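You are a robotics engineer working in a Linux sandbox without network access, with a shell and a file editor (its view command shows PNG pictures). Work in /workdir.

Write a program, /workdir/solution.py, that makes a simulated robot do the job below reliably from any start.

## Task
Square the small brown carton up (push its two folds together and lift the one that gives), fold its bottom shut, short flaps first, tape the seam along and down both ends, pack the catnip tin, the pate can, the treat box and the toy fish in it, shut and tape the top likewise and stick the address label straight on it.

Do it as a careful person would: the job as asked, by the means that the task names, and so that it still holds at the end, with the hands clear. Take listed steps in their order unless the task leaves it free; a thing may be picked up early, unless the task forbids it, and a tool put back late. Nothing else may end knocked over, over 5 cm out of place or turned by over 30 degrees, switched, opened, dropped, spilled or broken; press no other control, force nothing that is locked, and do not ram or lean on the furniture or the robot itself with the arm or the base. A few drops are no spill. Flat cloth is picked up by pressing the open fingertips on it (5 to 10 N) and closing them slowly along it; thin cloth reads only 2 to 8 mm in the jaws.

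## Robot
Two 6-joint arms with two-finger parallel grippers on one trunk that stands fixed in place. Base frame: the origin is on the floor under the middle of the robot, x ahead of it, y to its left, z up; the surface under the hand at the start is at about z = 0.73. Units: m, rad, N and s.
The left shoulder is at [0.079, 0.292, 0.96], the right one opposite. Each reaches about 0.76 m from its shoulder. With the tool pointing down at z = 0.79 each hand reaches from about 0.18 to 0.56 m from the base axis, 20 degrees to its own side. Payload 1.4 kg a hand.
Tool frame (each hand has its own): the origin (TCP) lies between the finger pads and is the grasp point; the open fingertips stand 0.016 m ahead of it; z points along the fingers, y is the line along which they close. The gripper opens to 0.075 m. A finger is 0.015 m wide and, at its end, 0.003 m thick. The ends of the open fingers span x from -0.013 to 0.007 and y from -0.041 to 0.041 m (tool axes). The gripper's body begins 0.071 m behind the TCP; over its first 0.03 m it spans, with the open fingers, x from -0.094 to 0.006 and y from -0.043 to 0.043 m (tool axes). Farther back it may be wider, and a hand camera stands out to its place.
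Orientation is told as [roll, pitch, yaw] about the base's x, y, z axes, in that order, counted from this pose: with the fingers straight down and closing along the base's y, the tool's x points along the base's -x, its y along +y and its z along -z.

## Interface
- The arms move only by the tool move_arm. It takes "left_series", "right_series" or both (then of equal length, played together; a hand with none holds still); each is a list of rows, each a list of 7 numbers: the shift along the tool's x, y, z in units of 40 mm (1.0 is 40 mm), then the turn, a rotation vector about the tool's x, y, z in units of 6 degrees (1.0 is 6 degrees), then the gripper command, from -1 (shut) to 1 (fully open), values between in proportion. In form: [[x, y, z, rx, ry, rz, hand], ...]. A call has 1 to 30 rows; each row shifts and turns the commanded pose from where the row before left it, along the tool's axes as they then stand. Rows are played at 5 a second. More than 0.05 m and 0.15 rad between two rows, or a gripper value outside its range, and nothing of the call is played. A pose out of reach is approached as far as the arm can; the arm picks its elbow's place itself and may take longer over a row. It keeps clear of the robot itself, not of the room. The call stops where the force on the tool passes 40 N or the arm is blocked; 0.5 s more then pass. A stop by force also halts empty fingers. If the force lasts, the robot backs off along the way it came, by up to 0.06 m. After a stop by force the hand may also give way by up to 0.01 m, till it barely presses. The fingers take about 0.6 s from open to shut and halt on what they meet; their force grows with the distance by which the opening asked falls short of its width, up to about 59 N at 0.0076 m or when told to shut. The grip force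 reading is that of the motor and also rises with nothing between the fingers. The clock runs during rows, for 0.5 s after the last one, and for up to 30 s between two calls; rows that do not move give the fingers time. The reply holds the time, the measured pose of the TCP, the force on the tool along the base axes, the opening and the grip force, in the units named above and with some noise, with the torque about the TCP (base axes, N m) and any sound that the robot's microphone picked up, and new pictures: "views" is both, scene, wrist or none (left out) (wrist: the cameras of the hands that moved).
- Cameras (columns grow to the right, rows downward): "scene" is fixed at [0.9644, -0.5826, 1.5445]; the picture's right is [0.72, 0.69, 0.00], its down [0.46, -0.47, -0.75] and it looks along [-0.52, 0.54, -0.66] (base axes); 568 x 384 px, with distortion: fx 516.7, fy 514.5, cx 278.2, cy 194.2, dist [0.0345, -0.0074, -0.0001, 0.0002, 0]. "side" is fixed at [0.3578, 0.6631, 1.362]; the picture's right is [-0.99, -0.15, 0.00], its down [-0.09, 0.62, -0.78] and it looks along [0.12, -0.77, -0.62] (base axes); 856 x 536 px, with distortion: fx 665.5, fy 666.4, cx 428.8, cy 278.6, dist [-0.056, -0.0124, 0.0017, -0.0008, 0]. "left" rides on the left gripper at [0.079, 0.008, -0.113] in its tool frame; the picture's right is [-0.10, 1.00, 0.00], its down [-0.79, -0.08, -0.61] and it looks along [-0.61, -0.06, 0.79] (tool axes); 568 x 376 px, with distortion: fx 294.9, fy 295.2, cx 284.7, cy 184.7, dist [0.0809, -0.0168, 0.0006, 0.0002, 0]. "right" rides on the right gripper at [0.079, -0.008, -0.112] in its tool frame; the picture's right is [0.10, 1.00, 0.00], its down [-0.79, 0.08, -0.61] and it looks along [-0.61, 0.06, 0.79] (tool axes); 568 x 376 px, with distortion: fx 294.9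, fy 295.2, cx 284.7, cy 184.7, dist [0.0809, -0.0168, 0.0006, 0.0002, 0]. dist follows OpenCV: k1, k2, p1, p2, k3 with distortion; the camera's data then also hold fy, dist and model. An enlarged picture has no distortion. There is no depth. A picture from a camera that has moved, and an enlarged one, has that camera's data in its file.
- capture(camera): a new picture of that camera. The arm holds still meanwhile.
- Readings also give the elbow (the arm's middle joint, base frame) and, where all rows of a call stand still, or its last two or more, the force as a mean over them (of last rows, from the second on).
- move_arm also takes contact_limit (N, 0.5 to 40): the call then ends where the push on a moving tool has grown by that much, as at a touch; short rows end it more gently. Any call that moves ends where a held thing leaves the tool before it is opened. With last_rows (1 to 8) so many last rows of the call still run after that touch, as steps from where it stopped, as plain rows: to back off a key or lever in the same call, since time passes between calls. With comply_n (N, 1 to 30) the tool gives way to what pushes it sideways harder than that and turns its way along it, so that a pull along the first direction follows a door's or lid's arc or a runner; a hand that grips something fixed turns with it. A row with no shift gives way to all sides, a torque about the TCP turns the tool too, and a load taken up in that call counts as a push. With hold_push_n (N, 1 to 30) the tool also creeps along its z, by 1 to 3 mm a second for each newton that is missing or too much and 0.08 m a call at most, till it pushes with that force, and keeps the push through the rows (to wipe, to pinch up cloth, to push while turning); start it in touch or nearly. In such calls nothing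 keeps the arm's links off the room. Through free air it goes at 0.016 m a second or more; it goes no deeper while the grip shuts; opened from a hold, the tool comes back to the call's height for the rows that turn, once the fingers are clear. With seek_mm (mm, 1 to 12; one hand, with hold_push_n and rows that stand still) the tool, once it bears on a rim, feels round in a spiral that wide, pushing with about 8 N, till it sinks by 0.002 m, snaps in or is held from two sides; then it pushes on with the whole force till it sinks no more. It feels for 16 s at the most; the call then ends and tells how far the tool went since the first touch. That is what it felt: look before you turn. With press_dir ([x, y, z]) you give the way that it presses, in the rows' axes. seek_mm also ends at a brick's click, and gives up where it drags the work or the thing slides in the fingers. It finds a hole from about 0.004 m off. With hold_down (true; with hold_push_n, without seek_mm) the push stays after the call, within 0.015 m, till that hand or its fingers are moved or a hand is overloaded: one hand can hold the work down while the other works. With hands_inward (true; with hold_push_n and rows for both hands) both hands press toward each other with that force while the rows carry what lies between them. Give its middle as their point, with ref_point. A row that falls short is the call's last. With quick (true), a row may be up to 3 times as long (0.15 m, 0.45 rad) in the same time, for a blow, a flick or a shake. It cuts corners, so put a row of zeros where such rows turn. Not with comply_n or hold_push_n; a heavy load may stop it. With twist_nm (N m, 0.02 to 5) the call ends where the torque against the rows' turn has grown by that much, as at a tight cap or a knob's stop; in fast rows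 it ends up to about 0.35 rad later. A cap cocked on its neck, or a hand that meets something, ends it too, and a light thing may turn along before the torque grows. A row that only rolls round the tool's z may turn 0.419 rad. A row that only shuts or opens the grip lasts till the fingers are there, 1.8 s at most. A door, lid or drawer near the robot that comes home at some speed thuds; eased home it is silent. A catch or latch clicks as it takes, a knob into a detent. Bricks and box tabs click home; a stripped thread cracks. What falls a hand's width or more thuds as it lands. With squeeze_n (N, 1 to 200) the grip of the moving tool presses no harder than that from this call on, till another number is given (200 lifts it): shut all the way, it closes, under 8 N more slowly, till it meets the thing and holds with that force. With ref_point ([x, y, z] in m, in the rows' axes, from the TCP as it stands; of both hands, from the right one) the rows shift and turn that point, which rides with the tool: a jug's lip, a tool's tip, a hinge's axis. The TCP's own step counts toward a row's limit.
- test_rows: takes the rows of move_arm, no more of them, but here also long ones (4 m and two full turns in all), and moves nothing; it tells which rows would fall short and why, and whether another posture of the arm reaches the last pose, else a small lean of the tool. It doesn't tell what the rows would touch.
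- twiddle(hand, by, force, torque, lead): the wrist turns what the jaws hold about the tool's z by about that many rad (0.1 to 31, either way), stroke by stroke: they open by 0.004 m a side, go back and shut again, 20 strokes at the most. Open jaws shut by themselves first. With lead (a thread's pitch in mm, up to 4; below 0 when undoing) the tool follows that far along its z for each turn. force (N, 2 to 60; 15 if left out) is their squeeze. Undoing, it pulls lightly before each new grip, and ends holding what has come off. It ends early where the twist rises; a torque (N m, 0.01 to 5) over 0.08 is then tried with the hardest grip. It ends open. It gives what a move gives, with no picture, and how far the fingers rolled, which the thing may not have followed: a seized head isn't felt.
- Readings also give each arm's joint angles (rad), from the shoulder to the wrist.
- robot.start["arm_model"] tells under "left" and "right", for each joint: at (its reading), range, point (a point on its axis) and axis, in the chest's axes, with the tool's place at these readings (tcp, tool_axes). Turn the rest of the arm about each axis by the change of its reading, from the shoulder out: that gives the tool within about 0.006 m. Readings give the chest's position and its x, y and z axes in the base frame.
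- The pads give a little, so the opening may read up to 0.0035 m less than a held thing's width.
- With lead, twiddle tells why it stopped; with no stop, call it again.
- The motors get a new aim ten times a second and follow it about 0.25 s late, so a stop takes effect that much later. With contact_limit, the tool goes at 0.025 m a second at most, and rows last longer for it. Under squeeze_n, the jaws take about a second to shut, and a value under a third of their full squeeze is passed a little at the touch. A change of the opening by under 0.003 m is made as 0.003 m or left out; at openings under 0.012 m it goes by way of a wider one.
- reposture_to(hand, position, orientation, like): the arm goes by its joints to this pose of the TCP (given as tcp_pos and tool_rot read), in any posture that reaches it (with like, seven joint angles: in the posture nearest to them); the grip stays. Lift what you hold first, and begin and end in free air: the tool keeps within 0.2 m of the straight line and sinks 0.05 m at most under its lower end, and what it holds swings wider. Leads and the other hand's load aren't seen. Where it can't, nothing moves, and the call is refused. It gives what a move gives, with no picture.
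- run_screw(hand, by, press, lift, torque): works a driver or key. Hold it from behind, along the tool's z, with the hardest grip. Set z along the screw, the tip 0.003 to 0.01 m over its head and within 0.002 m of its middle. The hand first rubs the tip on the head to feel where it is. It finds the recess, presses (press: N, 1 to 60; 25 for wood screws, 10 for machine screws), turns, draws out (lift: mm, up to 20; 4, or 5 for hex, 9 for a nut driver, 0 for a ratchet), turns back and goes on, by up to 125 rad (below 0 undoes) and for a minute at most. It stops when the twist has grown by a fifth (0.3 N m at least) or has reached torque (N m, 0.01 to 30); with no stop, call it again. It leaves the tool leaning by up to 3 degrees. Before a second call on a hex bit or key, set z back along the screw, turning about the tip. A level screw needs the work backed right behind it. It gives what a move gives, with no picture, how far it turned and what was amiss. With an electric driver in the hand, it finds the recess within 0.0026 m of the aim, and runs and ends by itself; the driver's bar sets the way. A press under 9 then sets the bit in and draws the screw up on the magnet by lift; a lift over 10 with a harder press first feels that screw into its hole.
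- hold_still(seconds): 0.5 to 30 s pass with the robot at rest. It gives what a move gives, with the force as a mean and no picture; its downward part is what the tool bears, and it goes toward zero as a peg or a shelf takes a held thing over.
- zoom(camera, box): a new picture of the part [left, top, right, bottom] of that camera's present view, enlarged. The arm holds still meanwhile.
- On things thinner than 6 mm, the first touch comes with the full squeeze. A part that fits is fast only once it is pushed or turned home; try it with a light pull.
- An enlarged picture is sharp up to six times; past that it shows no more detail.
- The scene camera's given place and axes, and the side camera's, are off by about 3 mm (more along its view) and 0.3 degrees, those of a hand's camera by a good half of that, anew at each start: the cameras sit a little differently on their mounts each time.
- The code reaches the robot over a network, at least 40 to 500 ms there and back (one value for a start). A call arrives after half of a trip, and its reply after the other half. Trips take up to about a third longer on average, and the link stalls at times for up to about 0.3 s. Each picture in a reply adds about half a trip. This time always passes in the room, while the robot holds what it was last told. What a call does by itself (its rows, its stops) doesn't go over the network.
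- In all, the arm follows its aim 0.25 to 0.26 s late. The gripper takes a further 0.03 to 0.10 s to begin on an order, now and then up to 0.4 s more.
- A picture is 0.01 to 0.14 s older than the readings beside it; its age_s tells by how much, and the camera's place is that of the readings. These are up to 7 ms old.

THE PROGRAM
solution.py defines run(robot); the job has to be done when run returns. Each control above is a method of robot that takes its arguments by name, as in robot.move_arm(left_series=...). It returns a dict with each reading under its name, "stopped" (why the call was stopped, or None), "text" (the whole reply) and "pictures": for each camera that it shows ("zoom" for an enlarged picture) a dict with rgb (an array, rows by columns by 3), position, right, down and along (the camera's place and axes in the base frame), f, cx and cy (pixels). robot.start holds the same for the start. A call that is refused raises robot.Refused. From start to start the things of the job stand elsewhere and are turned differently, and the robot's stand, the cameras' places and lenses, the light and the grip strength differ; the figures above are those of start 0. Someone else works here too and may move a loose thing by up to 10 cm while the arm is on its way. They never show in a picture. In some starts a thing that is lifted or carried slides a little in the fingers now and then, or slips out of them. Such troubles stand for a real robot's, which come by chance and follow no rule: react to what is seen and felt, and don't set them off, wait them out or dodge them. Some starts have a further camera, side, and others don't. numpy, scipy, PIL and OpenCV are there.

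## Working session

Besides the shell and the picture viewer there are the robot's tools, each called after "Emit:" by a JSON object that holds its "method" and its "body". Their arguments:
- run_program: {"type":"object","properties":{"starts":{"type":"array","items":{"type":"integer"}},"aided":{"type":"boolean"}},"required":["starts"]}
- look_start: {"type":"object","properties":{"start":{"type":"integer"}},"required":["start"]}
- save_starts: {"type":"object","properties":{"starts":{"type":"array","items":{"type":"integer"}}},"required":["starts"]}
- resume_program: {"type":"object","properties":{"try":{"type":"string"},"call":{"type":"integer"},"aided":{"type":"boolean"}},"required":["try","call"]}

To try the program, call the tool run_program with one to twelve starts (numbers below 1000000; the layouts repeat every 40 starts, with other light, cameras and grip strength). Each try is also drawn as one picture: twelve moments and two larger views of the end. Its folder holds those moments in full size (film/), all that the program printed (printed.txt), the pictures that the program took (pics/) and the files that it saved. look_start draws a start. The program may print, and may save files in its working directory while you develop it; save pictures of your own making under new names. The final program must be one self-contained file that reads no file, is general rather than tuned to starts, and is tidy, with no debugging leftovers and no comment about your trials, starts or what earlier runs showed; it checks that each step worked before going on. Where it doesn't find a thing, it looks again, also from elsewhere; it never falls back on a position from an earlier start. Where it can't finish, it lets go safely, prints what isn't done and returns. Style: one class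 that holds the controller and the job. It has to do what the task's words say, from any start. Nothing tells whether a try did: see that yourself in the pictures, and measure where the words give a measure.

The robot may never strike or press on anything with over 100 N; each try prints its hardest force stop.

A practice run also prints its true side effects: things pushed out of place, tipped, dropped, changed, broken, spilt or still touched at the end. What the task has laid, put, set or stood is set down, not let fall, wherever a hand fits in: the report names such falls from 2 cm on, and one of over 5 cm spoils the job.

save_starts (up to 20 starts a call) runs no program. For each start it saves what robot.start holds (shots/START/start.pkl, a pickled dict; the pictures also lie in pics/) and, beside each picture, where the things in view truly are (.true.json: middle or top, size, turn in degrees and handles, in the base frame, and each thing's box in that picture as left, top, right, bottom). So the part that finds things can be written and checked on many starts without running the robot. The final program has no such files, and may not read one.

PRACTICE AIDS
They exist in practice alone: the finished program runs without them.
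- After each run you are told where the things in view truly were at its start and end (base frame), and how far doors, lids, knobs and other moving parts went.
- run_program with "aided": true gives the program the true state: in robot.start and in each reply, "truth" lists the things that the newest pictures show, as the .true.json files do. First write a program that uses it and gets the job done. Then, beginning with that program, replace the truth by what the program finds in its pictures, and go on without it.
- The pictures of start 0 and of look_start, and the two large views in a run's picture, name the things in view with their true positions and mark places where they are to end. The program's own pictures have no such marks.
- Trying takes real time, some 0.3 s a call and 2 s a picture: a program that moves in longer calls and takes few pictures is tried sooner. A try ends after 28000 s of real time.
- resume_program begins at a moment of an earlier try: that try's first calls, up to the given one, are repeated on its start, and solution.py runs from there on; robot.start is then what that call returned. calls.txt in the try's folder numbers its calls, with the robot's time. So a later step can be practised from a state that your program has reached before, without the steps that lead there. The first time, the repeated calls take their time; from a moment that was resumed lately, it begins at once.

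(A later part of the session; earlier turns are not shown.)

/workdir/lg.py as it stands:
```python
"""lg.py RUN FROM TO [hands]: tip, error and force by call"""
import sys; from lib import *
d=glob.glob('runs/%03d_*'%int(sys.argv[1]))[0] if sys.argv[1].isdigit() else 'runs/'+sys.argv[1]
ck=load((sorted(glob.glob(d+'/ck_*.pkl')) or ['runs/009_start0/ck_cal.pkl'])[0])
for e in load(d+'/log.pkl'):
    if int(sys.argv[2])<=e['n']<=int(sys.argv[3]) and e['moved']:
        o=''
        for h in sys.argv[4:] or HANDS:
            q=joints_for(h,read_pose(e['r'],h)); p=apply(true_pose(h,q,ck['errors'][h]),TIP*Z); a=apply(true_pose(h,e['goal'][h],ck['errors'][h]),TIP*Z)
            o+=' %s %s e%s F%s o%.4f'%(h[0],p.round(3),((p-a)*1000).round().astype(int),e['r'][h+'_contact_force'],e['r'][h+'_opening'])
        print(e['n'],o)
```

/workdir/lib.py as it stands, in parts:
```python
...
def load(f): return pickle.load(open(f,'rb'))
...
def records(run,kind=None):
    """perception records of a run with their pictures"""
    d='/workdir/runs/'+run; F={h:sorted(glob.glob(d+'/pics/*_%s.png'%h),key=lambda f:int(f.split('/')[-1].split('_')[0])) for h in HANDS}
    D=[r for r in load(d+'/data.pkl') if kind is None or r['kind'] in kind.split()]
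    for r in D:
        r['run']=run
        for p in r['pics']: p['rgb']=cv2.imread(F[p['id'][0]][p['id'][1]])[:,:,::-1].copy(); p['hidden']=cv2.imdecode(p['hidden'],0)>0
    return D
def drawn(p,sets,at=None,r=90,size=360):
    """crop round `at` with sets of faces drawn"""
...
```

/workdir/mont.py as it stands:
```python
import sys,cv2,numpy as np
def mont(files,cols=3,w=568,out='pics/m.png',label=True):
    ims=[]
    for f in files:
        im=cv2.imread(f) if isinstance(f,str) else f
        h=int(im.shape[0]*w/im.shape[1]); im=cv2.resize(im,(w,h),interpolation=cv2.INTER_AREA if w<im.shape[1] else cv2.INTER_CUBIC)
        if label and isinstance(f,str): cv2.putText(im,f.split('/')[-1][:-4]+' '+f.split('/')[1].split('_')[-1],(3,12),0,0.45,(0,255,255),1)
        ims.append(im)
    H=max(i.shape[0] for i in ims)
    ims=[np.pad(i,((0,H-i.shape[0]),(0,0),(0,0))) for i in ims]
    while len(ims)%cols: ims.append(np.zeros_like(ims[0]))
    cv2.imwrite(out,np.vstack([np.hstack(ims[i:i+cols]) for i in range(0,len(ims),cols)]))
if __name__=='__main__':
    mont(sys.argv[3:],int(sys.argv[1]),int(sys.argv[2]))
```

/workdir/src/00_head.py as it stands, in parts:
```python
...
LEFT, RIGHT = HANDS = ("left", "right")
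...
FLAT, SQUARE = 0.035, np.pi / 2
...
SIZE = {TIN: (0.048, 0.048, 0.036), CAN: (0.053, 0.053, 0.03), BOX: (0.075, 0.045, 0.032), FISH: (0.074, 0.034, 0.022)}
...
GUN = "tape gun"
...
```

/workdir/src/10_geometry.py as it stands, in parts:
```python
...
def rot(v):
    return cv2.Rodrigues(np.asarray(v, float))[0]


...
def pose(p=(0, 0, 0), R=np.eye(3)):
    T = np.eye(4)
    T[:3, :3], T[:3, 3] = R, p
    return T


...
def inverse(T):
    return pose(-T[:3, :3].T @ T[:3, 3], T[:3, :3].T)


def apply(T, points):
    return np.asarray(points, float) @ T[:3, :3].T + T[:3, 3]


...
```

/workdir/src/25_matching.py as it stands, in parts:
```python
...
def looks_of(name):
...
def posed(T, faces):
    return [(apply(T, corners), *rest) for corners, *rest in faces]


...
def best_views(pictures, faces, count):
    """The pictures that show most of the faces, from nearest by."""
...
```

View /workdir/pics/m.png

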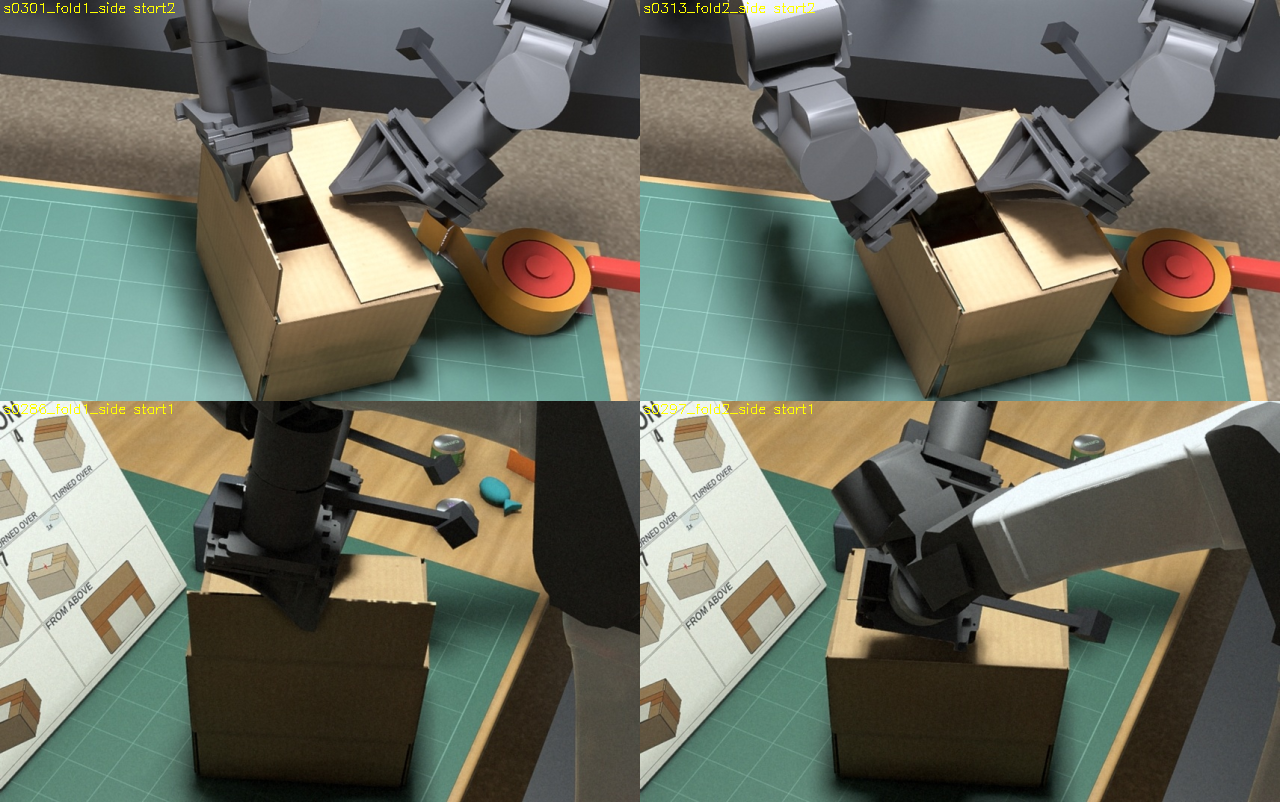

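```bash
cd /workdir; nt(){ awk -v a=$2 -v b=$3 '{n=substr($1,2)+0} n>=a&&n<=b' runs/$1/notes.txt | sed -E 's/^\[([0-9]+) [0-9]+s\]/\1/' | grep -v -E "^[0-9]+ (SNAP|roll )" | cut -c1-${4:-130}; }; declare -f nt > nt.sh; nt 063_start1 366 427; python3 lg.py 063_start1 424 431; python3 lg.py 063_start15 144 150;  python3 lg.py 063_start26 140 143; ./r -c "
from lib import *
for r,n in (('15',150),('15',169),('26',143),('26',212)):
  e=[e for e in load('runs/063_start%s/log.pkl'%r) if e['n']==n][0]; print(r,n,e['goal'])
"; python3 mont.py 3 500 runs/063_start1/*trouble* | true
```

```text
373 see carton 0.6 [0.402 0.048 0.859] yaw 25 up 1 shear 90 [64. 93. 95. 95.]
373 BAD carton [0.405 0.047 0.858] yaw 25 up 1.00 shear 90 [90 97 90 98  2  0  2  0]
376 DONE tape_end real 1202 cpu 77
378 see carton 0.6 [0.404 0.047 0.859] yaw 26 up -1 shear 90 [ 2. -0.  2.  0.]
378 pick roll over 0.73 [0.44 0.02] [(0.75, 0.6, 0.5), (0.75, 0.3, 0.9)]
384 clamp left tip [0.299 0.049 0.914] err mm [ 4.6 -2.1  6.1] deg [-1.5 -1.6  0.3] F [-4.7, 7.2, 1.5] open 0.0748
384 clamp right tip [ 0.335 -0.047  0.902] err mm [ 3.6 -3.4  1.4] deg [ 0.4 -0.3 -0.6] F [4.5, -5.4, 0.9] open 0.0748
386 hang left tip [0.399 0.073 1.006] err mm [ 4.5 -0.2  2.2] deg [ 0.2 -1.9  0.7] F [-5.1, 2.9, -2.3] open 0.0748
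386 hang right tip [ 0.422 -0.025  0.996] err mm [-1.7  1.2 -2.6] deg [-0.4 -0.1  0.2] F [-2.1, -4.3, -1.1] open 0.0748
394 see carton 0.61 [0.471 0.035 0.841] yaw -109 up 0 shear 90 [ 2. -0.  2.  0.]
394 off carton [0.468 0.037 0.84 ] yaw 116 up -0.00 shear 92 [ 0  0  1  0 90 90 90 90]
394 pick tip up 1 left [0.4  0.04]
398 TEXT stopped in row 4 (left hand): the held thing left the tool; the commanded pose is now the measured one
405 up left tip [0.48  0.097 0.873] err mm [-0.7 -2.1  4.1] deg [-0.2 -0.1 -0.3] F [-1.1, -0.6, 2.2] open 0.003
411 see carton 0.77 [0.391 0.035 0.784] yaw -158 up 1 shear 90 [-2.  0.  1.  5.]
412 DONE turn_over real 1304 cpu 81
412 pick place 1.11 False [ 0.4  -0.02] -0.9 now -10.09
412 pick shift 1 [1, 0.3, 'left', 6, 1]
422 see carton 0.78 [ 0.404 -0.015  0.784] yaw -51 up 1 shear 90 [0. 2. 0. 1.]
422 pick straddle left 0.85
424 pick straddle right 0.88
427 TROUBLE the flap is not between the fingers require < pinch < spread_pair < spread_flaps < achieve
424  l [0.325 0.077 0.872] e[-5  1 -1] F[0.2, 0.9, 1.1] o0.0596 r [ 0.35  -0.234  1.278] e[-3  0  1] F[-0.4, -0.1, -0.2] o0.0000
425  l [0.328 0.075 0.872] e[-2  0 -1] F[1.1, 1.3, 0.8] o0.0596 r [ 0.472 -0.141  0.919] e[ 8 -8  0] F[1.0, -0.3, 0.8] o0.0600
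426  l [0.328 0.075 0.872] e[-2  0 -1] F[1.4, -0.2, 1.3] o0.0596 r [ 0.491 -0.113  0.901] e[12 -7 28] F[-3.8, -3.3, 8.8] o0.0600
427  l [0.33  0.075 0.87 ] e[ 0 -1 -3] F[0.4, 0.2, 3.8] o0.0030 r [ 0.495 -0.106  0.905] e[16  0 32] F[-4.4, -3.2, 10.0] o0.0000
429  l [0.339 0.075 0.924] e[10 -6  3] F[1.1, -1.9, -2.7] o0.0120 r [ 0.503 -0.104  0.9  ] e[24  2 27] F[-1.7, -0.5, 6.0] o0.0000
431  l [0.36  0.228 1.265] e[-1  3 -5] F[-0.6, -1.8, -2.4] o0.0028 r [ 0.494 -0.112  0.875] e[15 -7  1] F[-0.1, -1.1, 1.2] o0.0000
144  l [0.344 0.324 0.773] e[-1  1 -1] F[0.0, -0.6, 1.4] o0.0000 r [ 0.352 -0.235  1.274] e[-2 -2  0] F[1.2, -0.2, 2.1] o0.0000
145  l [0.344 0.325 0.772] e[-1  2 -2] F[0.4, 0.0, 1.4] o0.0000 r [ 0.299 -0.076  0.774] e[-4 -2 -2] F[0.7, -0.5, 1.2] o0.0100
146  l [0.342 0.323 0.742] e[-3  1  0] F[0.3, -0.9, 1.7] o0.0000 r [ 0.3   -0.076  0.742] e[-4 -3 -2] F[1.4, -0.1, 1.3] o0.0100
147  l [0.345 0.321 0.74 ] e[ 0 -1 -2] F[-0.9, 0.1, 0.9] o0.0000 r [ 0.304 -0.072  0.743] e[ 0  1 -1] F[0.2, -1.0, 2.0] o0.0100
148  l [0.347 0.322 0.732] e[ 2  2 -1] F[-0.5, 1.3, 5.3] o0.0000 r [ 0.304 -0.074  0.735] e[ 0 -3  0] F[-1.4, -5.1, 8.6] o0.0100
149  l [0.349 0.315 0.732] e[ 5  7 -1] F[1.8, 3.5, 1.2] o0.0000 r [ 0.304 -0.073  0.735] e[ -2 -14   0] F[-3.6, -9.4, 12.8] o0.0102
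150  l [0.348 0.302 0.734] e[ 4 -6  1] F[-0.8, 1.2, -0.1] o0.0000 r [ 0.31  -0.061  0.736] e[ 4 -3  1] F[0.8, 0.4, -0.2] o0.0100
140  l [0.286 0.356 0.732] e[-3 -1 -1] F[1.0, 2.1, 8.9] o0.0000 r [ 0.276 -0.042  0.735] e[-5 -5  0] F[-3.3, -5.3, 10.9] o0.0100
141  l [0.287 0.355 0.732] e[-2 10 -1] F[1.0, 5.8, 2.6] o0.0000 r [ 0.276 -0.041  0.735] e[ -5 -16   0] F[-1.8, -10.4, 11.9] o0.0100
142  l [0.29  0.333 0.735] e[  1 -12   2] F[0.1, 0.6, 0.2] o0.0000 r [ 0.277 -0.039  0.736] e[ -5 -15   1] F[-1.4, -14.8, 13.2] o0.0104
143  l [0.29  0.334 0.735] e[  1 -11   2] F[-0.3, 0.6, 1.3] o0.0000 r [ 0.28  -0.033  0.737] e[-2 -8  2] F[-0.4, -1.4, 0.6] o0.0100
15 150 {'left': array([ 0.296,  0.788,  1.851,  0.753, -0.503,  0.432]), 'right': array([0.442, 0.63 , 2.195, 0.061, 0.511, 0.612])}
15 169 {'left': array([ 0.283,  0.781,  1.865,  0.741, -0.505,  0.423]), 'right': array([0.433, 0.618, 2.221, 0.049, 0.512, 0.609])}
26 143 {'left': array([ 0.398,  0.75 ,  1.949,  0.831, -0.402,  0.791]), 'right': array([ 0.624,  0.604,  2.236, -0.063,  0.416,  0.744])}
26 212 {'left': array([ 0.428,  0.719,  2.014,  0.794, -0.404,  0.782]), 'right': array([ 0.621,  0.618,  2.202, -0.025,  0.429,  0.701])}
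```

View /workdir/pics/m.png

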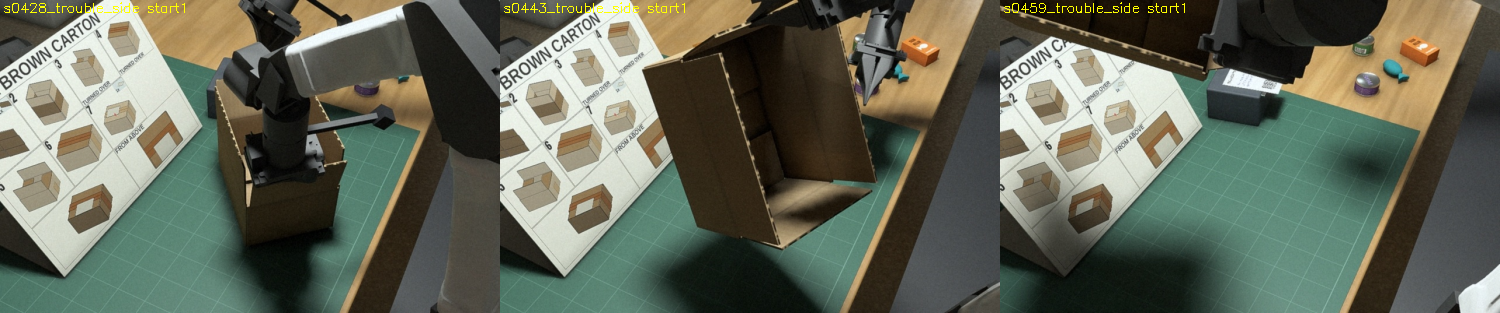

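```bash
cd /workdir; . ./nt.sh; nt 063_start8 389 437; for r in 8 1; do grep -E "\] roll " runs/063_start$r/notes.txt | sed -E 's/^\[([0-9]+) [0-9]+s\] roll//; s/ None//; s/\.//g; s/ +/ /g' | tr '\n' '|'; echo; done; grep grip runs/063_start[18]/notes.txt; nt 063_start10 84 110 | grep -v TEXT; python3 lg.py 063_start10 90 97 left; nt 063_start26 116 305 100| grep -E "see carton|place|drag"; python3 mont.py 3 500 runs/063_start8/s04*trouble* runs/063_start10/s009*trouble* runs/063_start26/s03*trouble*
```

```text
389 see carton 0.79 [0.398 0.063 0.859] yaw 24 up 1 shear 90 [54. 96. 55. 96.]
389 off carton [0.4   0.064 0.858] yaw 23 up 1.00 shear 90 [ 53  98  53 101   1   0   2   0]
390 DONE fold_long_flaps real 1101 cpu 96
390 pick place 0.82 False [0.4  0.04] 0.4 now 0.82
392 see tape gun 0.47 [0.376 0.477] -87
394 see tape gun 0.32 [0.494 0.442] 0
396 see tape gun 0.35 [0.496 0.245] 119
398 see tape gun 0.15 [0.676 0.012] -41
401 see tape gun 0.14 [ 0.743 -0.368] 137
403 see tape gun 0.34 [0.489 0.238] 114
405 see tape gun 0.34 [0.28 0.32] 0
405 BAD the tape gun is nowhere to be seen
418 BAD the gun does not sit well in the hand
418 grip true 0.5 [-1. -1.  0.] seen 0.0 [0. 0. 0.]
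419 see carton 0.76 [0.398 0.062 0.859] yaw 24 up 1 shear 90 [57. 93. 54. 94.]
419 off carton [0.399 0.064 0.858] yaw 24 up 1.00 shear 87 [ 53  98  53 101   1   0   2   0]
419 pick tape 0.82 [0.06, 0, 1.1, 0.95] [0, -0.06, 1.3, 0.95]
419 pick right 1 [0.06, 0, 0.8, 0.95]
423 hold right tip [0.45  0.086 0.916] err mm [1.2 1.5 4.4] deg [ 0.7 -0.2 -0.3] F [-2.2, 0.1, 15.4] open 0.0745
435 TEXT heard: snap
437 TROUBLE the tape does not stick require < tape_seam < achieve
 -180 [-126 4 -58]| -168 [-119 -6 -39] rip| -153 [-121 -5 -22] rip| -138 [-120 -2 -8]| -130 [-96 -1 6] rip| -122 [-102 3 6]| -114 [-104 7 6]| -106 [-112 6 2]| -98 [-118 16 -17] snap| -75 [-118 19 -30]| -50 [-117 18 -34]| -180 [-125 3 -58] rip| -168 [-124 -5 -39]| -153 [-125 -4 -24] rip| -138 [-125 -2 -10]| -130 [-99 -0 5] rip| -122 [-103 2 6]| -114 [-109 4 6]| -106 [-111 3 6]| -98 [-121 16 -18]| -75 [-120 18 -28]| -50 [-120 13 -33]| -20 [-78 8 -30]| 10 [-70 10 -28] rip| 40 [-24 6 -13] rip| 60 [-14 4 -9]| 80 [ 85 -19 7] rip| 98 [104 -11 8] rip| 106 [112 -4 8]| 114 [112 -2 7]| 122 [110 0 7]| 130 [105 2 7]| 138 [80 10 7] snap| 153 [68 5 6]| 168 [63 4 5] rip| 180 [59 3 5] rip|
 -180 [-120 6 -59]| -168 [-117 -7 -39] rip| -153 [-118 -6 -25] rip| -138 [-116 -6 -6] rip| -130 [-92 -2 7]| -122 [-98 2 7]| -114 [-101 6 7]| -106 [-100 3 8]| -98 [-98 3 8]| -75 [-78 -0 9] rip| -50 [-53 -0 8] rip| -20 [-20 -1 9] rip| 10 [10 0 8] rip| 40 [41 0 8] rip| 60 [59 0 8] rip, rip| 80 [82 -3 8] rip| 98 [103 -0 8] rip| 106 [114 -0 6]| 114 [118 -1 5]| 122 [117 0 3]| 130 [118 1 1]| 138 [119 -1 0]| 153 [118 -1 -0]| 168 [118 -0 -0]| 180 [118 -1 -1]|
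runs/063_start1/notes.txt:[323 762s] grip true 3.0 [-0.  3.  4.] seen 0.0 [0. 0. 0.]
runs/063_start8/notes.txt:[418 920s] grip true 0.5 [-1. -1.  0.] seen 0.0 [0. 0. 0.]
runs/063_start8/notes.txt:[478 1073s] grip true 0.3 [-2. -0. -1.] seen 0.0 [0. 0. 0.]
88 pick treat box left 0.33 [0, -0.2, -0.7, 0.0]
88 pick spot 0.2 [ 0.392 -0.28 ] 0
89 RANGE left [-0.38  1.67 -0.25  0.97 -0.45  0.8 ]
91 see treat box 0.3 [0.656 0.004] 114
93 see treat box 0.72 [0.665 0.008] 107
93 RANGE left [-0.38  1.69 -0.21  0.9  -0.45  0.8 ]
97 TROUBLE a move did not finish: stopped in row 1 (left hand): the arm was blocked (hand on something outside); the commanded pos
99 pick treat box left 0.33 [0, -0.2, -0.7, 0.0]
99 pick spot 0.2 [ 0.392 -0.28 ] 0
99 RANGE left [-0.38  1.67 -0.25  0.97 -0.45  0.8 ]
101 TROUBLE a move did not finish: out of reach send < send < travel < pick_up < set_aside < achieve
102 pick treat box left 0.33 [0, -0.2, -0.7, 0.0]
102 pick spot 0.2 [ 0.392 -0.28 ] 0
102 RANGE left [-0.38  1.67 -0.25  0.97 -0.45  0.8 ]
104 see treat box 0.33 [0.645 0.019] 95
106 see treat box 0.71 [0.666 0.007] 107
106 RANGE left [-0.38  1.71 -0.24  0.92 -0.45  0.81]
107 TROUBLE a move did not finish: stopped in row 17 (left hand): the force on the tool passed its limit at 50 N (the readings are
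108 FAIL line 2276, in troubled < line 2206, in achieve < line 1387, in clear_mat < line 2422, in experiment < line 2298, in run <
108 end left tip [ 0.589 -0.013  0.738] err mm [0. 0. 0.] deg [0. 0. 0.] F [2.4, -0.6, 2.5] open 0.0671
108 end right tip [ 0.356 -0.23   1.271] err mm [-1.8  0.1  2. ] deg [-0.4 -0.5  0. ] F [-0.5, -0.2, -0.9] open 0.0
90  l [0.564 0.072 0.728] e[ 64   2 112] F[0.2, 9.6, 30.8] o0.0668
91  l [0.564 0.072 0.728] e[ 64   2 112] F[2.7, 10.0, 31.6] o0.0668
92  l [0.639 0.077 1.006] e[-1 -4  2] F[5.4, -3.6, 0.5] o0.0000
93  l [0.639 0.078 1.007] e[-1 -3  2] F[5.7, -3.0, 1.4] o0.0000
94  l [ 0.585 -0.002  0.726] e[ 78 -69 126] F[-4.6, 0.3, 25.8] o0.0662
95  l [0.583 0.002 0.722] e[ 76 -66 122] F[-3.3, 0.0, 27.2] o0.0664
96  l [0.582 0.003 0.721] e[ 75 -64 120] F[-3.2, -1.6, 30.9] o0.0662
97  l [0.587 0.002 0.734] e[ 79 -66 134] F[-10.0, 3.5, 3.2] o0.0670
119 see carton 0.61 [0.305 0.202 0.738] yaw -104 up 0 shear 2 [0. 0. 0. 0.]
119 pick place 0.47 False [0.28 0.16] -1.57 now -0.53
119 pick drag ['left', 'right'] [0.305 0.202 0.738] [-0.025 -0.042  0.   ] [14.138 14.138]
132 see carton 0.76 [0.287 0.162 0.738] yaw -91 up 0 shear 2 [0. 0. 0. 0.]
151 see carton 0.64 [0.285 0.152 0.738] yaw -92 up 0 shear 2 [0. 0. 0. 0.]
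151 pick place 0.47 False [0.28 0.16] -1.57 now 0.56
189 see carton 0.43 [0.244 0.157 0.809] yaw -95 up 0 shear 80 [0. 0. 0. 0.]
189 see carton 0.69 [0.27  0.069 0.738] yaw -96 up 0 shear 2 [0. 0. 0. 0.]
189 pick place 0.47 False [0.28 0.16] -1.57 now 0.19
189 pick drag ['left', 'right'] [0.27  0.069 0.738] [0.01  0.091 0.   ] [5.841 5.841]
202 see carton 0.62 [0.281 0.163 0.738] yaw -89 up 0 shear 2 [0. 0. 0. 0.]
220 see carton 0.62 [0.279 0.157 0.738] yaw -89 up 0 shear 2 [0. 0. 0. 0.]
220 pick place 0.47 False [0.28 0.14] -1.57 now 0.44
260 see carton 0.4 [0.274 0.196 0.809] yaw -90 up 0 shear 80 [0. 0. 0. 0.]
260 see carton 0.54 [0.284 0.258 0.791] yaw -90 up 0 shear 48 [0. 0. 0. 0.]
295 see carton 0.49 [0.273 0.267 0.809] yaw -90 up 0 shear 80 [0. 0. 0. 0.]
295 see carton 0.67 [0.281 0.296 0.794] yaw -90 up 0 shear 52 [0. 0. 0. 0.]
```

View /workdir/pics/m.png

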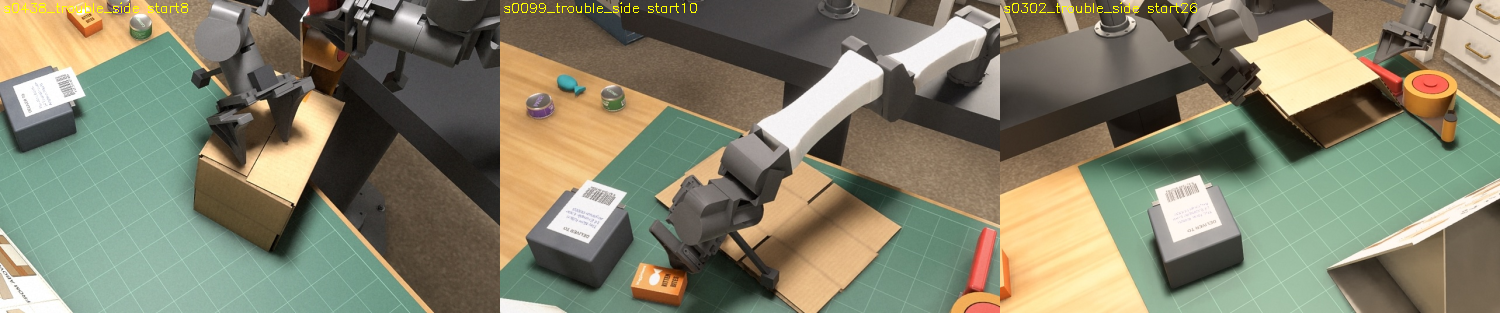

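```bash
cd /workdir; sed -n 185,255p src/10_geometry.py; grep -E "\] roll " runs/059_start40/notes.txt | sed -E 's/^\[([0-9]+) [0-9]+s\] roll//; s/ None//; s/\.//g; s/ +/ /g' | tr '\n' '|'; echo; . ./nt.sh;  nt 063_start1 322 366 | grep -v see; python3 lg.py 063_start1 354 365
```

```text
def joints_for(hand, T):
    """Joint angles for a tool pose; they lie outside their ranges where it is out of reach."""
    R = T[:3, :3]
    centre = T[:3, 3] - R @ WRIST_TO_TCP - vec(0.06, 0.3 * SIGN[hand], 0.96)
    azimuth = np.arctan2(centre[1], centre[0])
    out, across = heading(azimuth), heading(azimuth + np.pi / 2)
    pitch = np.arctan2(R[:, 2] @ out, R[2, 2]) % (2 * np.pi)
    hinge = Z * np.sin(pitch) - out * np.cos(pitch)
    r, h = centre @ out - 0.02 - WRIST * np.sin(pitch), centre[2] - WRIST * np.cos(pitch)
    c = (r * r + h * h - UPPER_ARM ** 2 - FOREARM ** 2) / (2 * UPPER_ARM * FOREARM)
    bend = np.arccos(max(c, -1)) if c < 1 else -np.sqrt(2 * (c - 1))
    shoulder = np.arctan2(r, h) - np.arctan2(FOREARM * np.sin(bend), UPPER_ARM + FOREARM * np.cos(bend))
    elbow = bend + FOREARM_BEND
    return vec(azimuth, shoulder, elbow, pitch - shoulder - elbow,
               np.arcsin(np.clip(R[:, 2] @ across, -1, 1)), np.arctan2(R[:, 1] @ hinge, -R[:, 0] @ hinge))


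def joint_margins(q):
    """How far each joint is from its limits. Near full stretch the elbow counts by the reach that is left."""
    margins = np.minimum(q - JOINT_LOW, JOINT_HIGH - q)
    bend = q[2] - FOREARM_BEND
    margins[2] = min(margins[2], bend * abs(bend) - (JOINT_LOW[2] - FOREARM_BEND) ** 2)
    return margins


def joint_margin(q):
    return joint_margins(q).min()


def jacobian(hand, q, point=(0, 0, 0)):
    """Motion of a point of the tool, and the tool's turn, for each joint."""
    T, points, axes = chain(hand, q)
    return np.vstack([np.cross(axes, apply(T, point) - points).T, axes.T])


def own_weight(hand, q):
    """Torque of the arm's own weight on each joint."""
    _, p, axes = chain(hand, q)
    centres = np.array([p[0], (p[1] + p[2]) / 2, (p[2] + p[3]) / 2, (p[3] + p[4]) / 2 + 0.03 * axes[4],
                        p[4], p[4] + 0.08 * axes[5]])
    weights = 9.81 * np.triu(np.tile([0, 1.3, 0.95, 0.45, 0.4, 0.65], (6, 1)))
    moments = weights @ centres - weights.sum(1)[:, None] * p
    return axes[:, 1] * moments[:, 0] - axes[:, 0] * moments[:, 1]


def base_error(hand, q, twist):
    """The shift and turn of the whole arm that its readings leave out in this posture."""
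    speed = np.r_[twist[:3] + np.cross(twist[3:], chain(hand, q)[0][:3, 3] - WORK_CENTRE), twist[3:]]
    J = jacobian(hand, q)
    change = abs(J.T @ np.linalg.solve(J @ J.T + 1e-6 * np.eye(6), speed)).max()
    part = twist * TWIST_LIMIT / max(change, TWIST_LIMIT)
    return pose(WORK_CENTRE + part[:3], rot(part[3:])) @ pose(-WORK_CENTRE)


def link_errors(hand, q, errors):
    return errors[:6] + FLEX * (1 + errors[15]) * own_weight(hand, q)


def true_pose(hand, q, errors):
    """Tool pose at joint readings q. The errors are joint offsets, base twist, shift and extra flex."""
    return pose(errors[12:15]) @ base_error(hand, q, errors[6:12]) @ chain(hand, q + link_errors(hand, q, errors))[0]


def true_joints(hand, T, errors):
    """Joint readings at which the tool truly has this pose."""
    T = shifted(T, -errors[12:15])
    q = joints_for(hand, shifted(T, -errors[6:9])) - errors[:6]
    for _ in range(3):
        q = joints_for(hand, inverse(base_error(hand, q, errors[6:12])) @ T) - link_errors(hand, q, errors)
    return q

 -180 [-118 2 -56]| -168 [-118 1 -48]| -153 [-118 0 -33] rip| -138 [-118 0 -17] rip| -130 [-115 -5 -1]| -122 [-109 -5 7]| -114 [-101 1 9]| -106 [-98 2 10]| -98 [-94 1 11] rip| -75 [-72 -0 11] rip| -50 [-49 0 11] rip| -20 [-21 0 10] rip| 10 [11 0 11] rip| 40 [44 -1 10] rip| 60 [64 0 10] rip| 80 [81 2 10] rip| 98 [98 1 10] rip| 106 [115 0 4]| 114 [121 -2 2]| 122 [119 0 -1]| 130 [119 -1 -1]| 138 [120 -1 -6] rip| 153 [117 2 -23] rip| 168 [117 2 -40]| 180 [117 2 -50] rip|
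323 BAD the gun does not sit well in the hand
324 pick tape 0.82 [0.06, 0, 1.1, 0.95] [0, -0.06, 1.3, 0.95]
324 pick right 1 [0.06, 0, 0.8, 0.95]
328 hold right tip [0.453 0.075 0.916] err mm [3.9 1.7 5.3] deg [ 0.9 -0.6 -0.5] F [-2.1, -0.6, 14.7] open 0.075
360 TEXT heard: snap
360 cut snap
354  l [0.629 0.123 1.059] e[-2  0 -1] F[-5.5, 0.2, -3.7] o0.0218 r [ 0.423 -0.004  0.912] e[ 1 -1  1] F[-0.3, -0.4, 15.0] o0.0400
355  l [0.63  0.124 1.055] e[-2  1  2] F[0.5, -0.4, -1.1] o0.0218 r [ 0.423 -0.004  0.912] e[ 1 -1  1] F[0.6, 0.1, 15.0] o0.0400
356  l [0.629 0.124 1.054] e[-3  1  9] F[4.0, 2.8, -1.7] o0.0218 r [ 0.423 -0.004  0.912] e[ 1 -1  1] F[0.3, 0.5, 16.0] o0.0400
357  l [0.629 0.127 1.053] e[-3  4 23] F[6.8, 2.7, 3.2] o0.0218 r [ 0.423 -0.004  0.912] e[ 1 -1  1] F[0.1, 0.0, 15.9] o0.0400
358  l [0.63  0.13  1.051] e[-3  7 37] F[9.1, 3.1, 6.7] o0.0218 r [ 0.423 -0.004  0.912] e[ 1 -1  1] F[-0.4, 1.0, 15.8] o0.0400
359  l [0.63  0.131 1.05 ] e[-2  8 48] F[7.6, 3.6, 8.4] o0.0218 r [ 0.423 -0.004  0.912] e[ 1 -1  1] F[0.4, 0.4, 15.4] o0.0400
360  l [0.553 0.091 1.054] e[ 3  2 10] F[7.1, 2.7, -3.7] o0.0218 r [ 0.423 -0.004  0.912] e[ 1 -1  1] F[-0.4, 0.4, 16.4] o0.0400
361  l [0.571 0.1   1.136] e[3 4 2] F[0.1, -0.3, -6.2] o0.0218 r [ 0.423 -0.004  0.912] e[ 1 -1  1] F[-0.6, -0.5, 15.7] o0.0400
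362  l [0.57  0.1   1.135] e[2 4 0] F[0.7, -0.4, -5.9] o0.0218 r [ 0.427 -0.003  0.948] e[5 0 6] F[-1.6, 0.5, -0.8] o0.0400
364  l [0.57  0.1   1.135] e[2 4 0] F[-0.6, -0.7, -5.9] o0.0218 r [ 0.356 -0.23   1.268] e[ 4  4 -9] F[0.1, 0.1, -1.0] o0.0000
365  l [0.57  0.1   1.135] e[2 4 0] F[0.0, -1.0, -6.1] o0.0218 r [ 0.352 -0.236  1.278] e[-1 -1  1] F[0.4, 1.3, -0.6] o0.0000
```

```bash
cd /workdir; cat > w/g1.py <<'E'
from lib import *
ims=[]
for run in ('063_start1','063_start8','063_start2'):
    for r in records(run,'see grip'):
        if r['kind']=='grip':
            pads=pose(r['state']['carried'][LEFT][1][:3,3],rot(SQUARE*X)); f=posed(r['arg']@inverse(pads),looks_of(GUN))
        elif r['arg']==GUN: f=posed(r['truth'][GUN],looks_of(GUN))
        else: continue
        p=r['pics'][0]; at=apply(p['pose'],Z); im=drawn(p,[f],at,284,568)[96:472]; cv2.putText(im,run+' %d'%r['n'],(5,15),0,.5,(0,255,255)); ims.append(im)
print(len(ims)); mont([ims[i] for i in (0,1,2,3,4,7)],3,568)
E
./r w/g1.py; grep -h "see tape gun" runs/063_start*/notes.txt | awk '{printf "%s:%s ",$1,$6}'
```

```text
15
[42:0.64 [234:0.0 [236:0.57 [238:0.37 [240:0.57 [252:0.4 [255:0.53 [308:0.49 [310:0.6 [42:0.66 [42:0.59 [282:0.0 [285:0.54 [287:0.31 [289:0.53 [301:0.39 [303:0.55 [42:0.64 [209:0.29 [212:0.46 [214:0.45 [216:0.3 [219:0.2 [221:0.34 [223:0.51 [227:0.33 [229:0.46 [231:0.45 [233:0.28 [236:0.19 [238:0.34 [240:0.5 [256:0.41 [258:0.33 [260:0.37 [262:0.28 [265:0.19 [267:0.37 [269:0.33 [42:0.64 [264:0.23 [267:0.59 [269:0.36 [271:0.59 [283:0.42 [285:0.31 [287:0.34 [290:0.18 [292:0.11 [294:0.33 [297:0.35 [42:0.62 [42:0.65 [208:0.0 [211:0.5 [213:0.6 [215:0.37 [217:0.58 [231:0.38 [233:0.2 [236:0.37 [239:0.22 [242:0.13 [245:0.37 [247:0.49 [42:0.68 [276:0.34 [279:0.55 [281:0.34 [284:0.59 [299:0.41 [301:0.39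 [303:0.53 [392:0.47 [394:0.32 [396:0.35 [398:0.15 [401:0.14 [403:0.34 [405:0.34 [452:0.47 [454:0.31 [456:0.34 [458:0.18 [461:0.16 [463:0.34 [465:0.33 
```

View /workdir/pics/m.png

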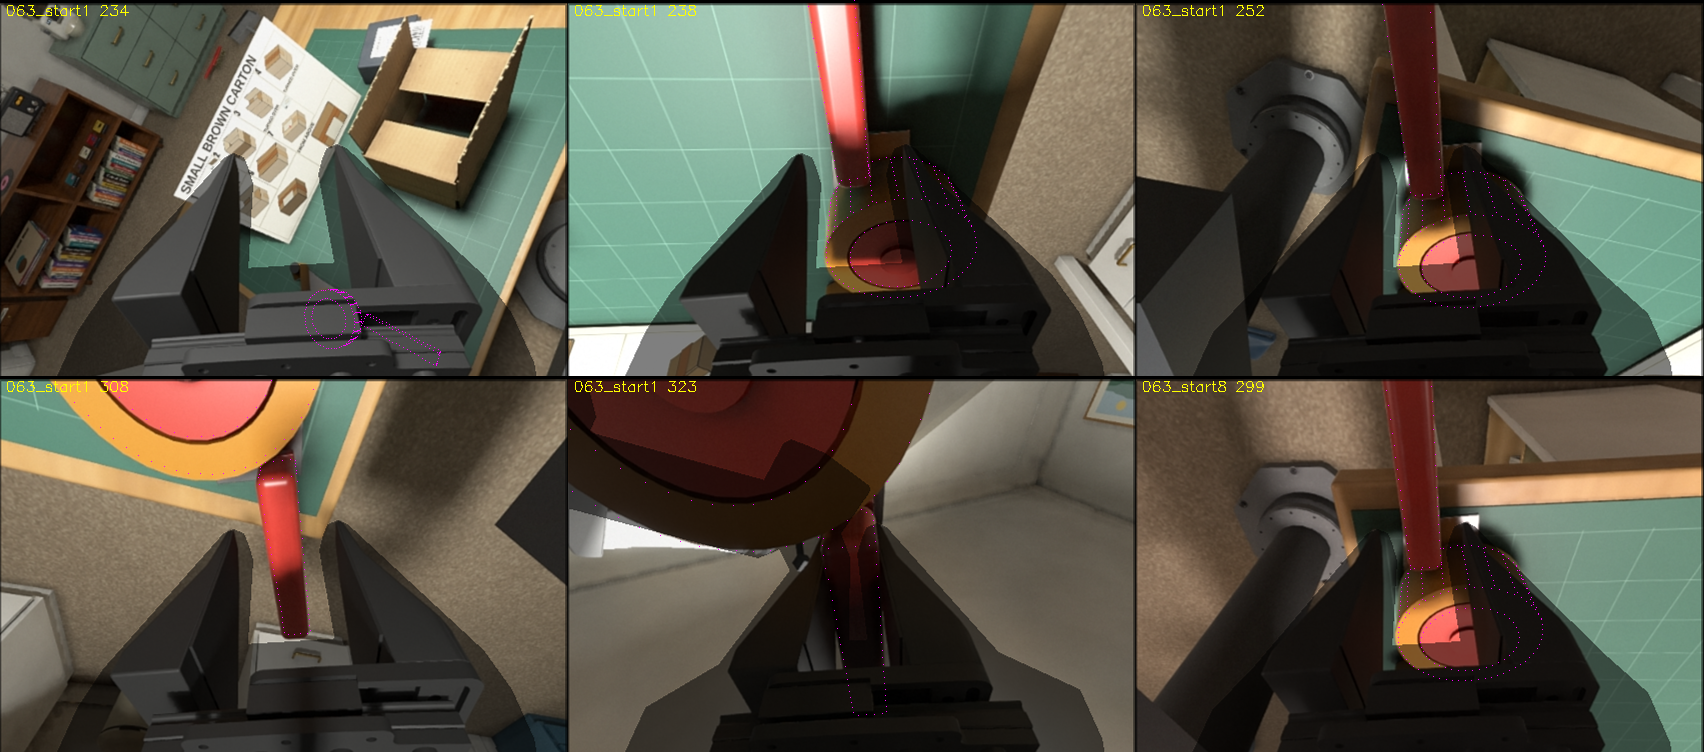

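```bash
cd /workdir; cat > w/g2.py <<'E'
from lib import *
rows={n:[] for n in SIZE}
for run in (1,2,6,8,10,15,22,26):
    R=records('063_start%d'%run,'survey see')
    for n in SIZE:
        f=posed(R[0]['truth'][n],looks_of(n)); p=best_views(R[0]['pics'],f,4)[-1]; c=R[0]['truth'][n][:3,3]+.016*Z
        k=lambda p:295*.045/np.linalg.norm(p['pose'][:3,3]-c)
        a=drawn(p,[None],c,k(p),95); r=[r for r in R if r['arg']==n][0]; c=r['truth'][n][:3,3]+.016*Z
        rows[n]+=[a,drawn(r['pics'][0],[None],c,k(r['pics'][0]),95)]
cv2.imwrite('pics/m.png',np.vstack([np.hstack(v) for v in rows.values()]))
E
./r w/g2.py
```

```text
Traceback (most recent call last):
  File "/workdir/w/g2.py", line 8, in <module>
    a=drawn(p,[None],c,k(p),95); r=[r for r in R if r['arg']==n][0]; c=r['truth'][n][:3,3]+.016*Z
                                   ~~~~~~~~~~~~~~~~~~~~~~~~~~~~~^^^
IndexError: list index out of range
```

View /workdir/pics/m.png

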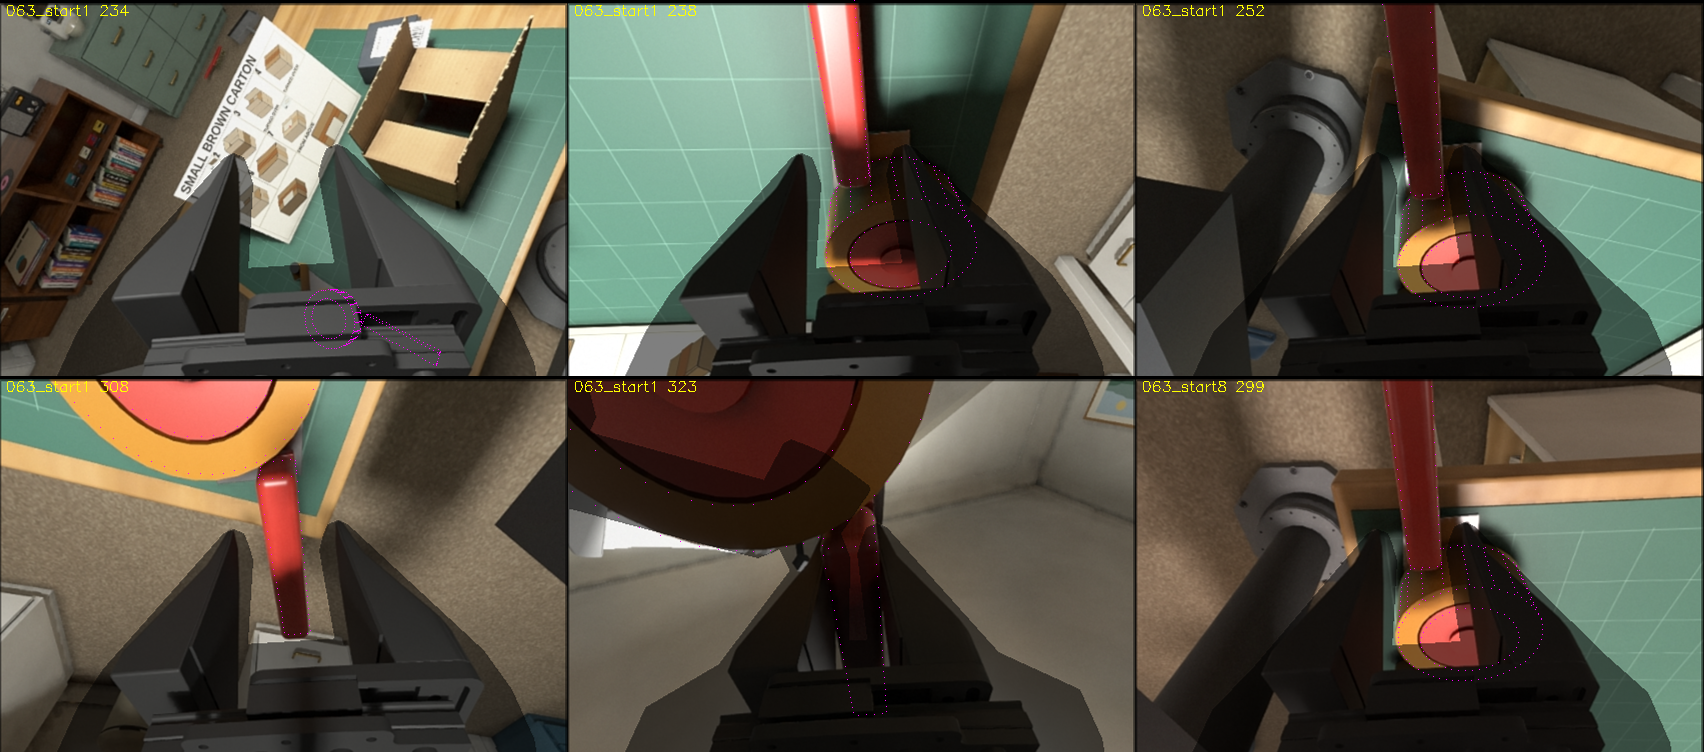

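```bash
cd /workdir; sed -i "s/r=\[r for r in R if r\['arg'\]==n\]\[0\]/r=([r for r in R if r['arg']==n]+[dict(R[0],pics=[p])])[0]/" w/g2.py; ./r w/g2.py && echo ok
```

```text
ok
```

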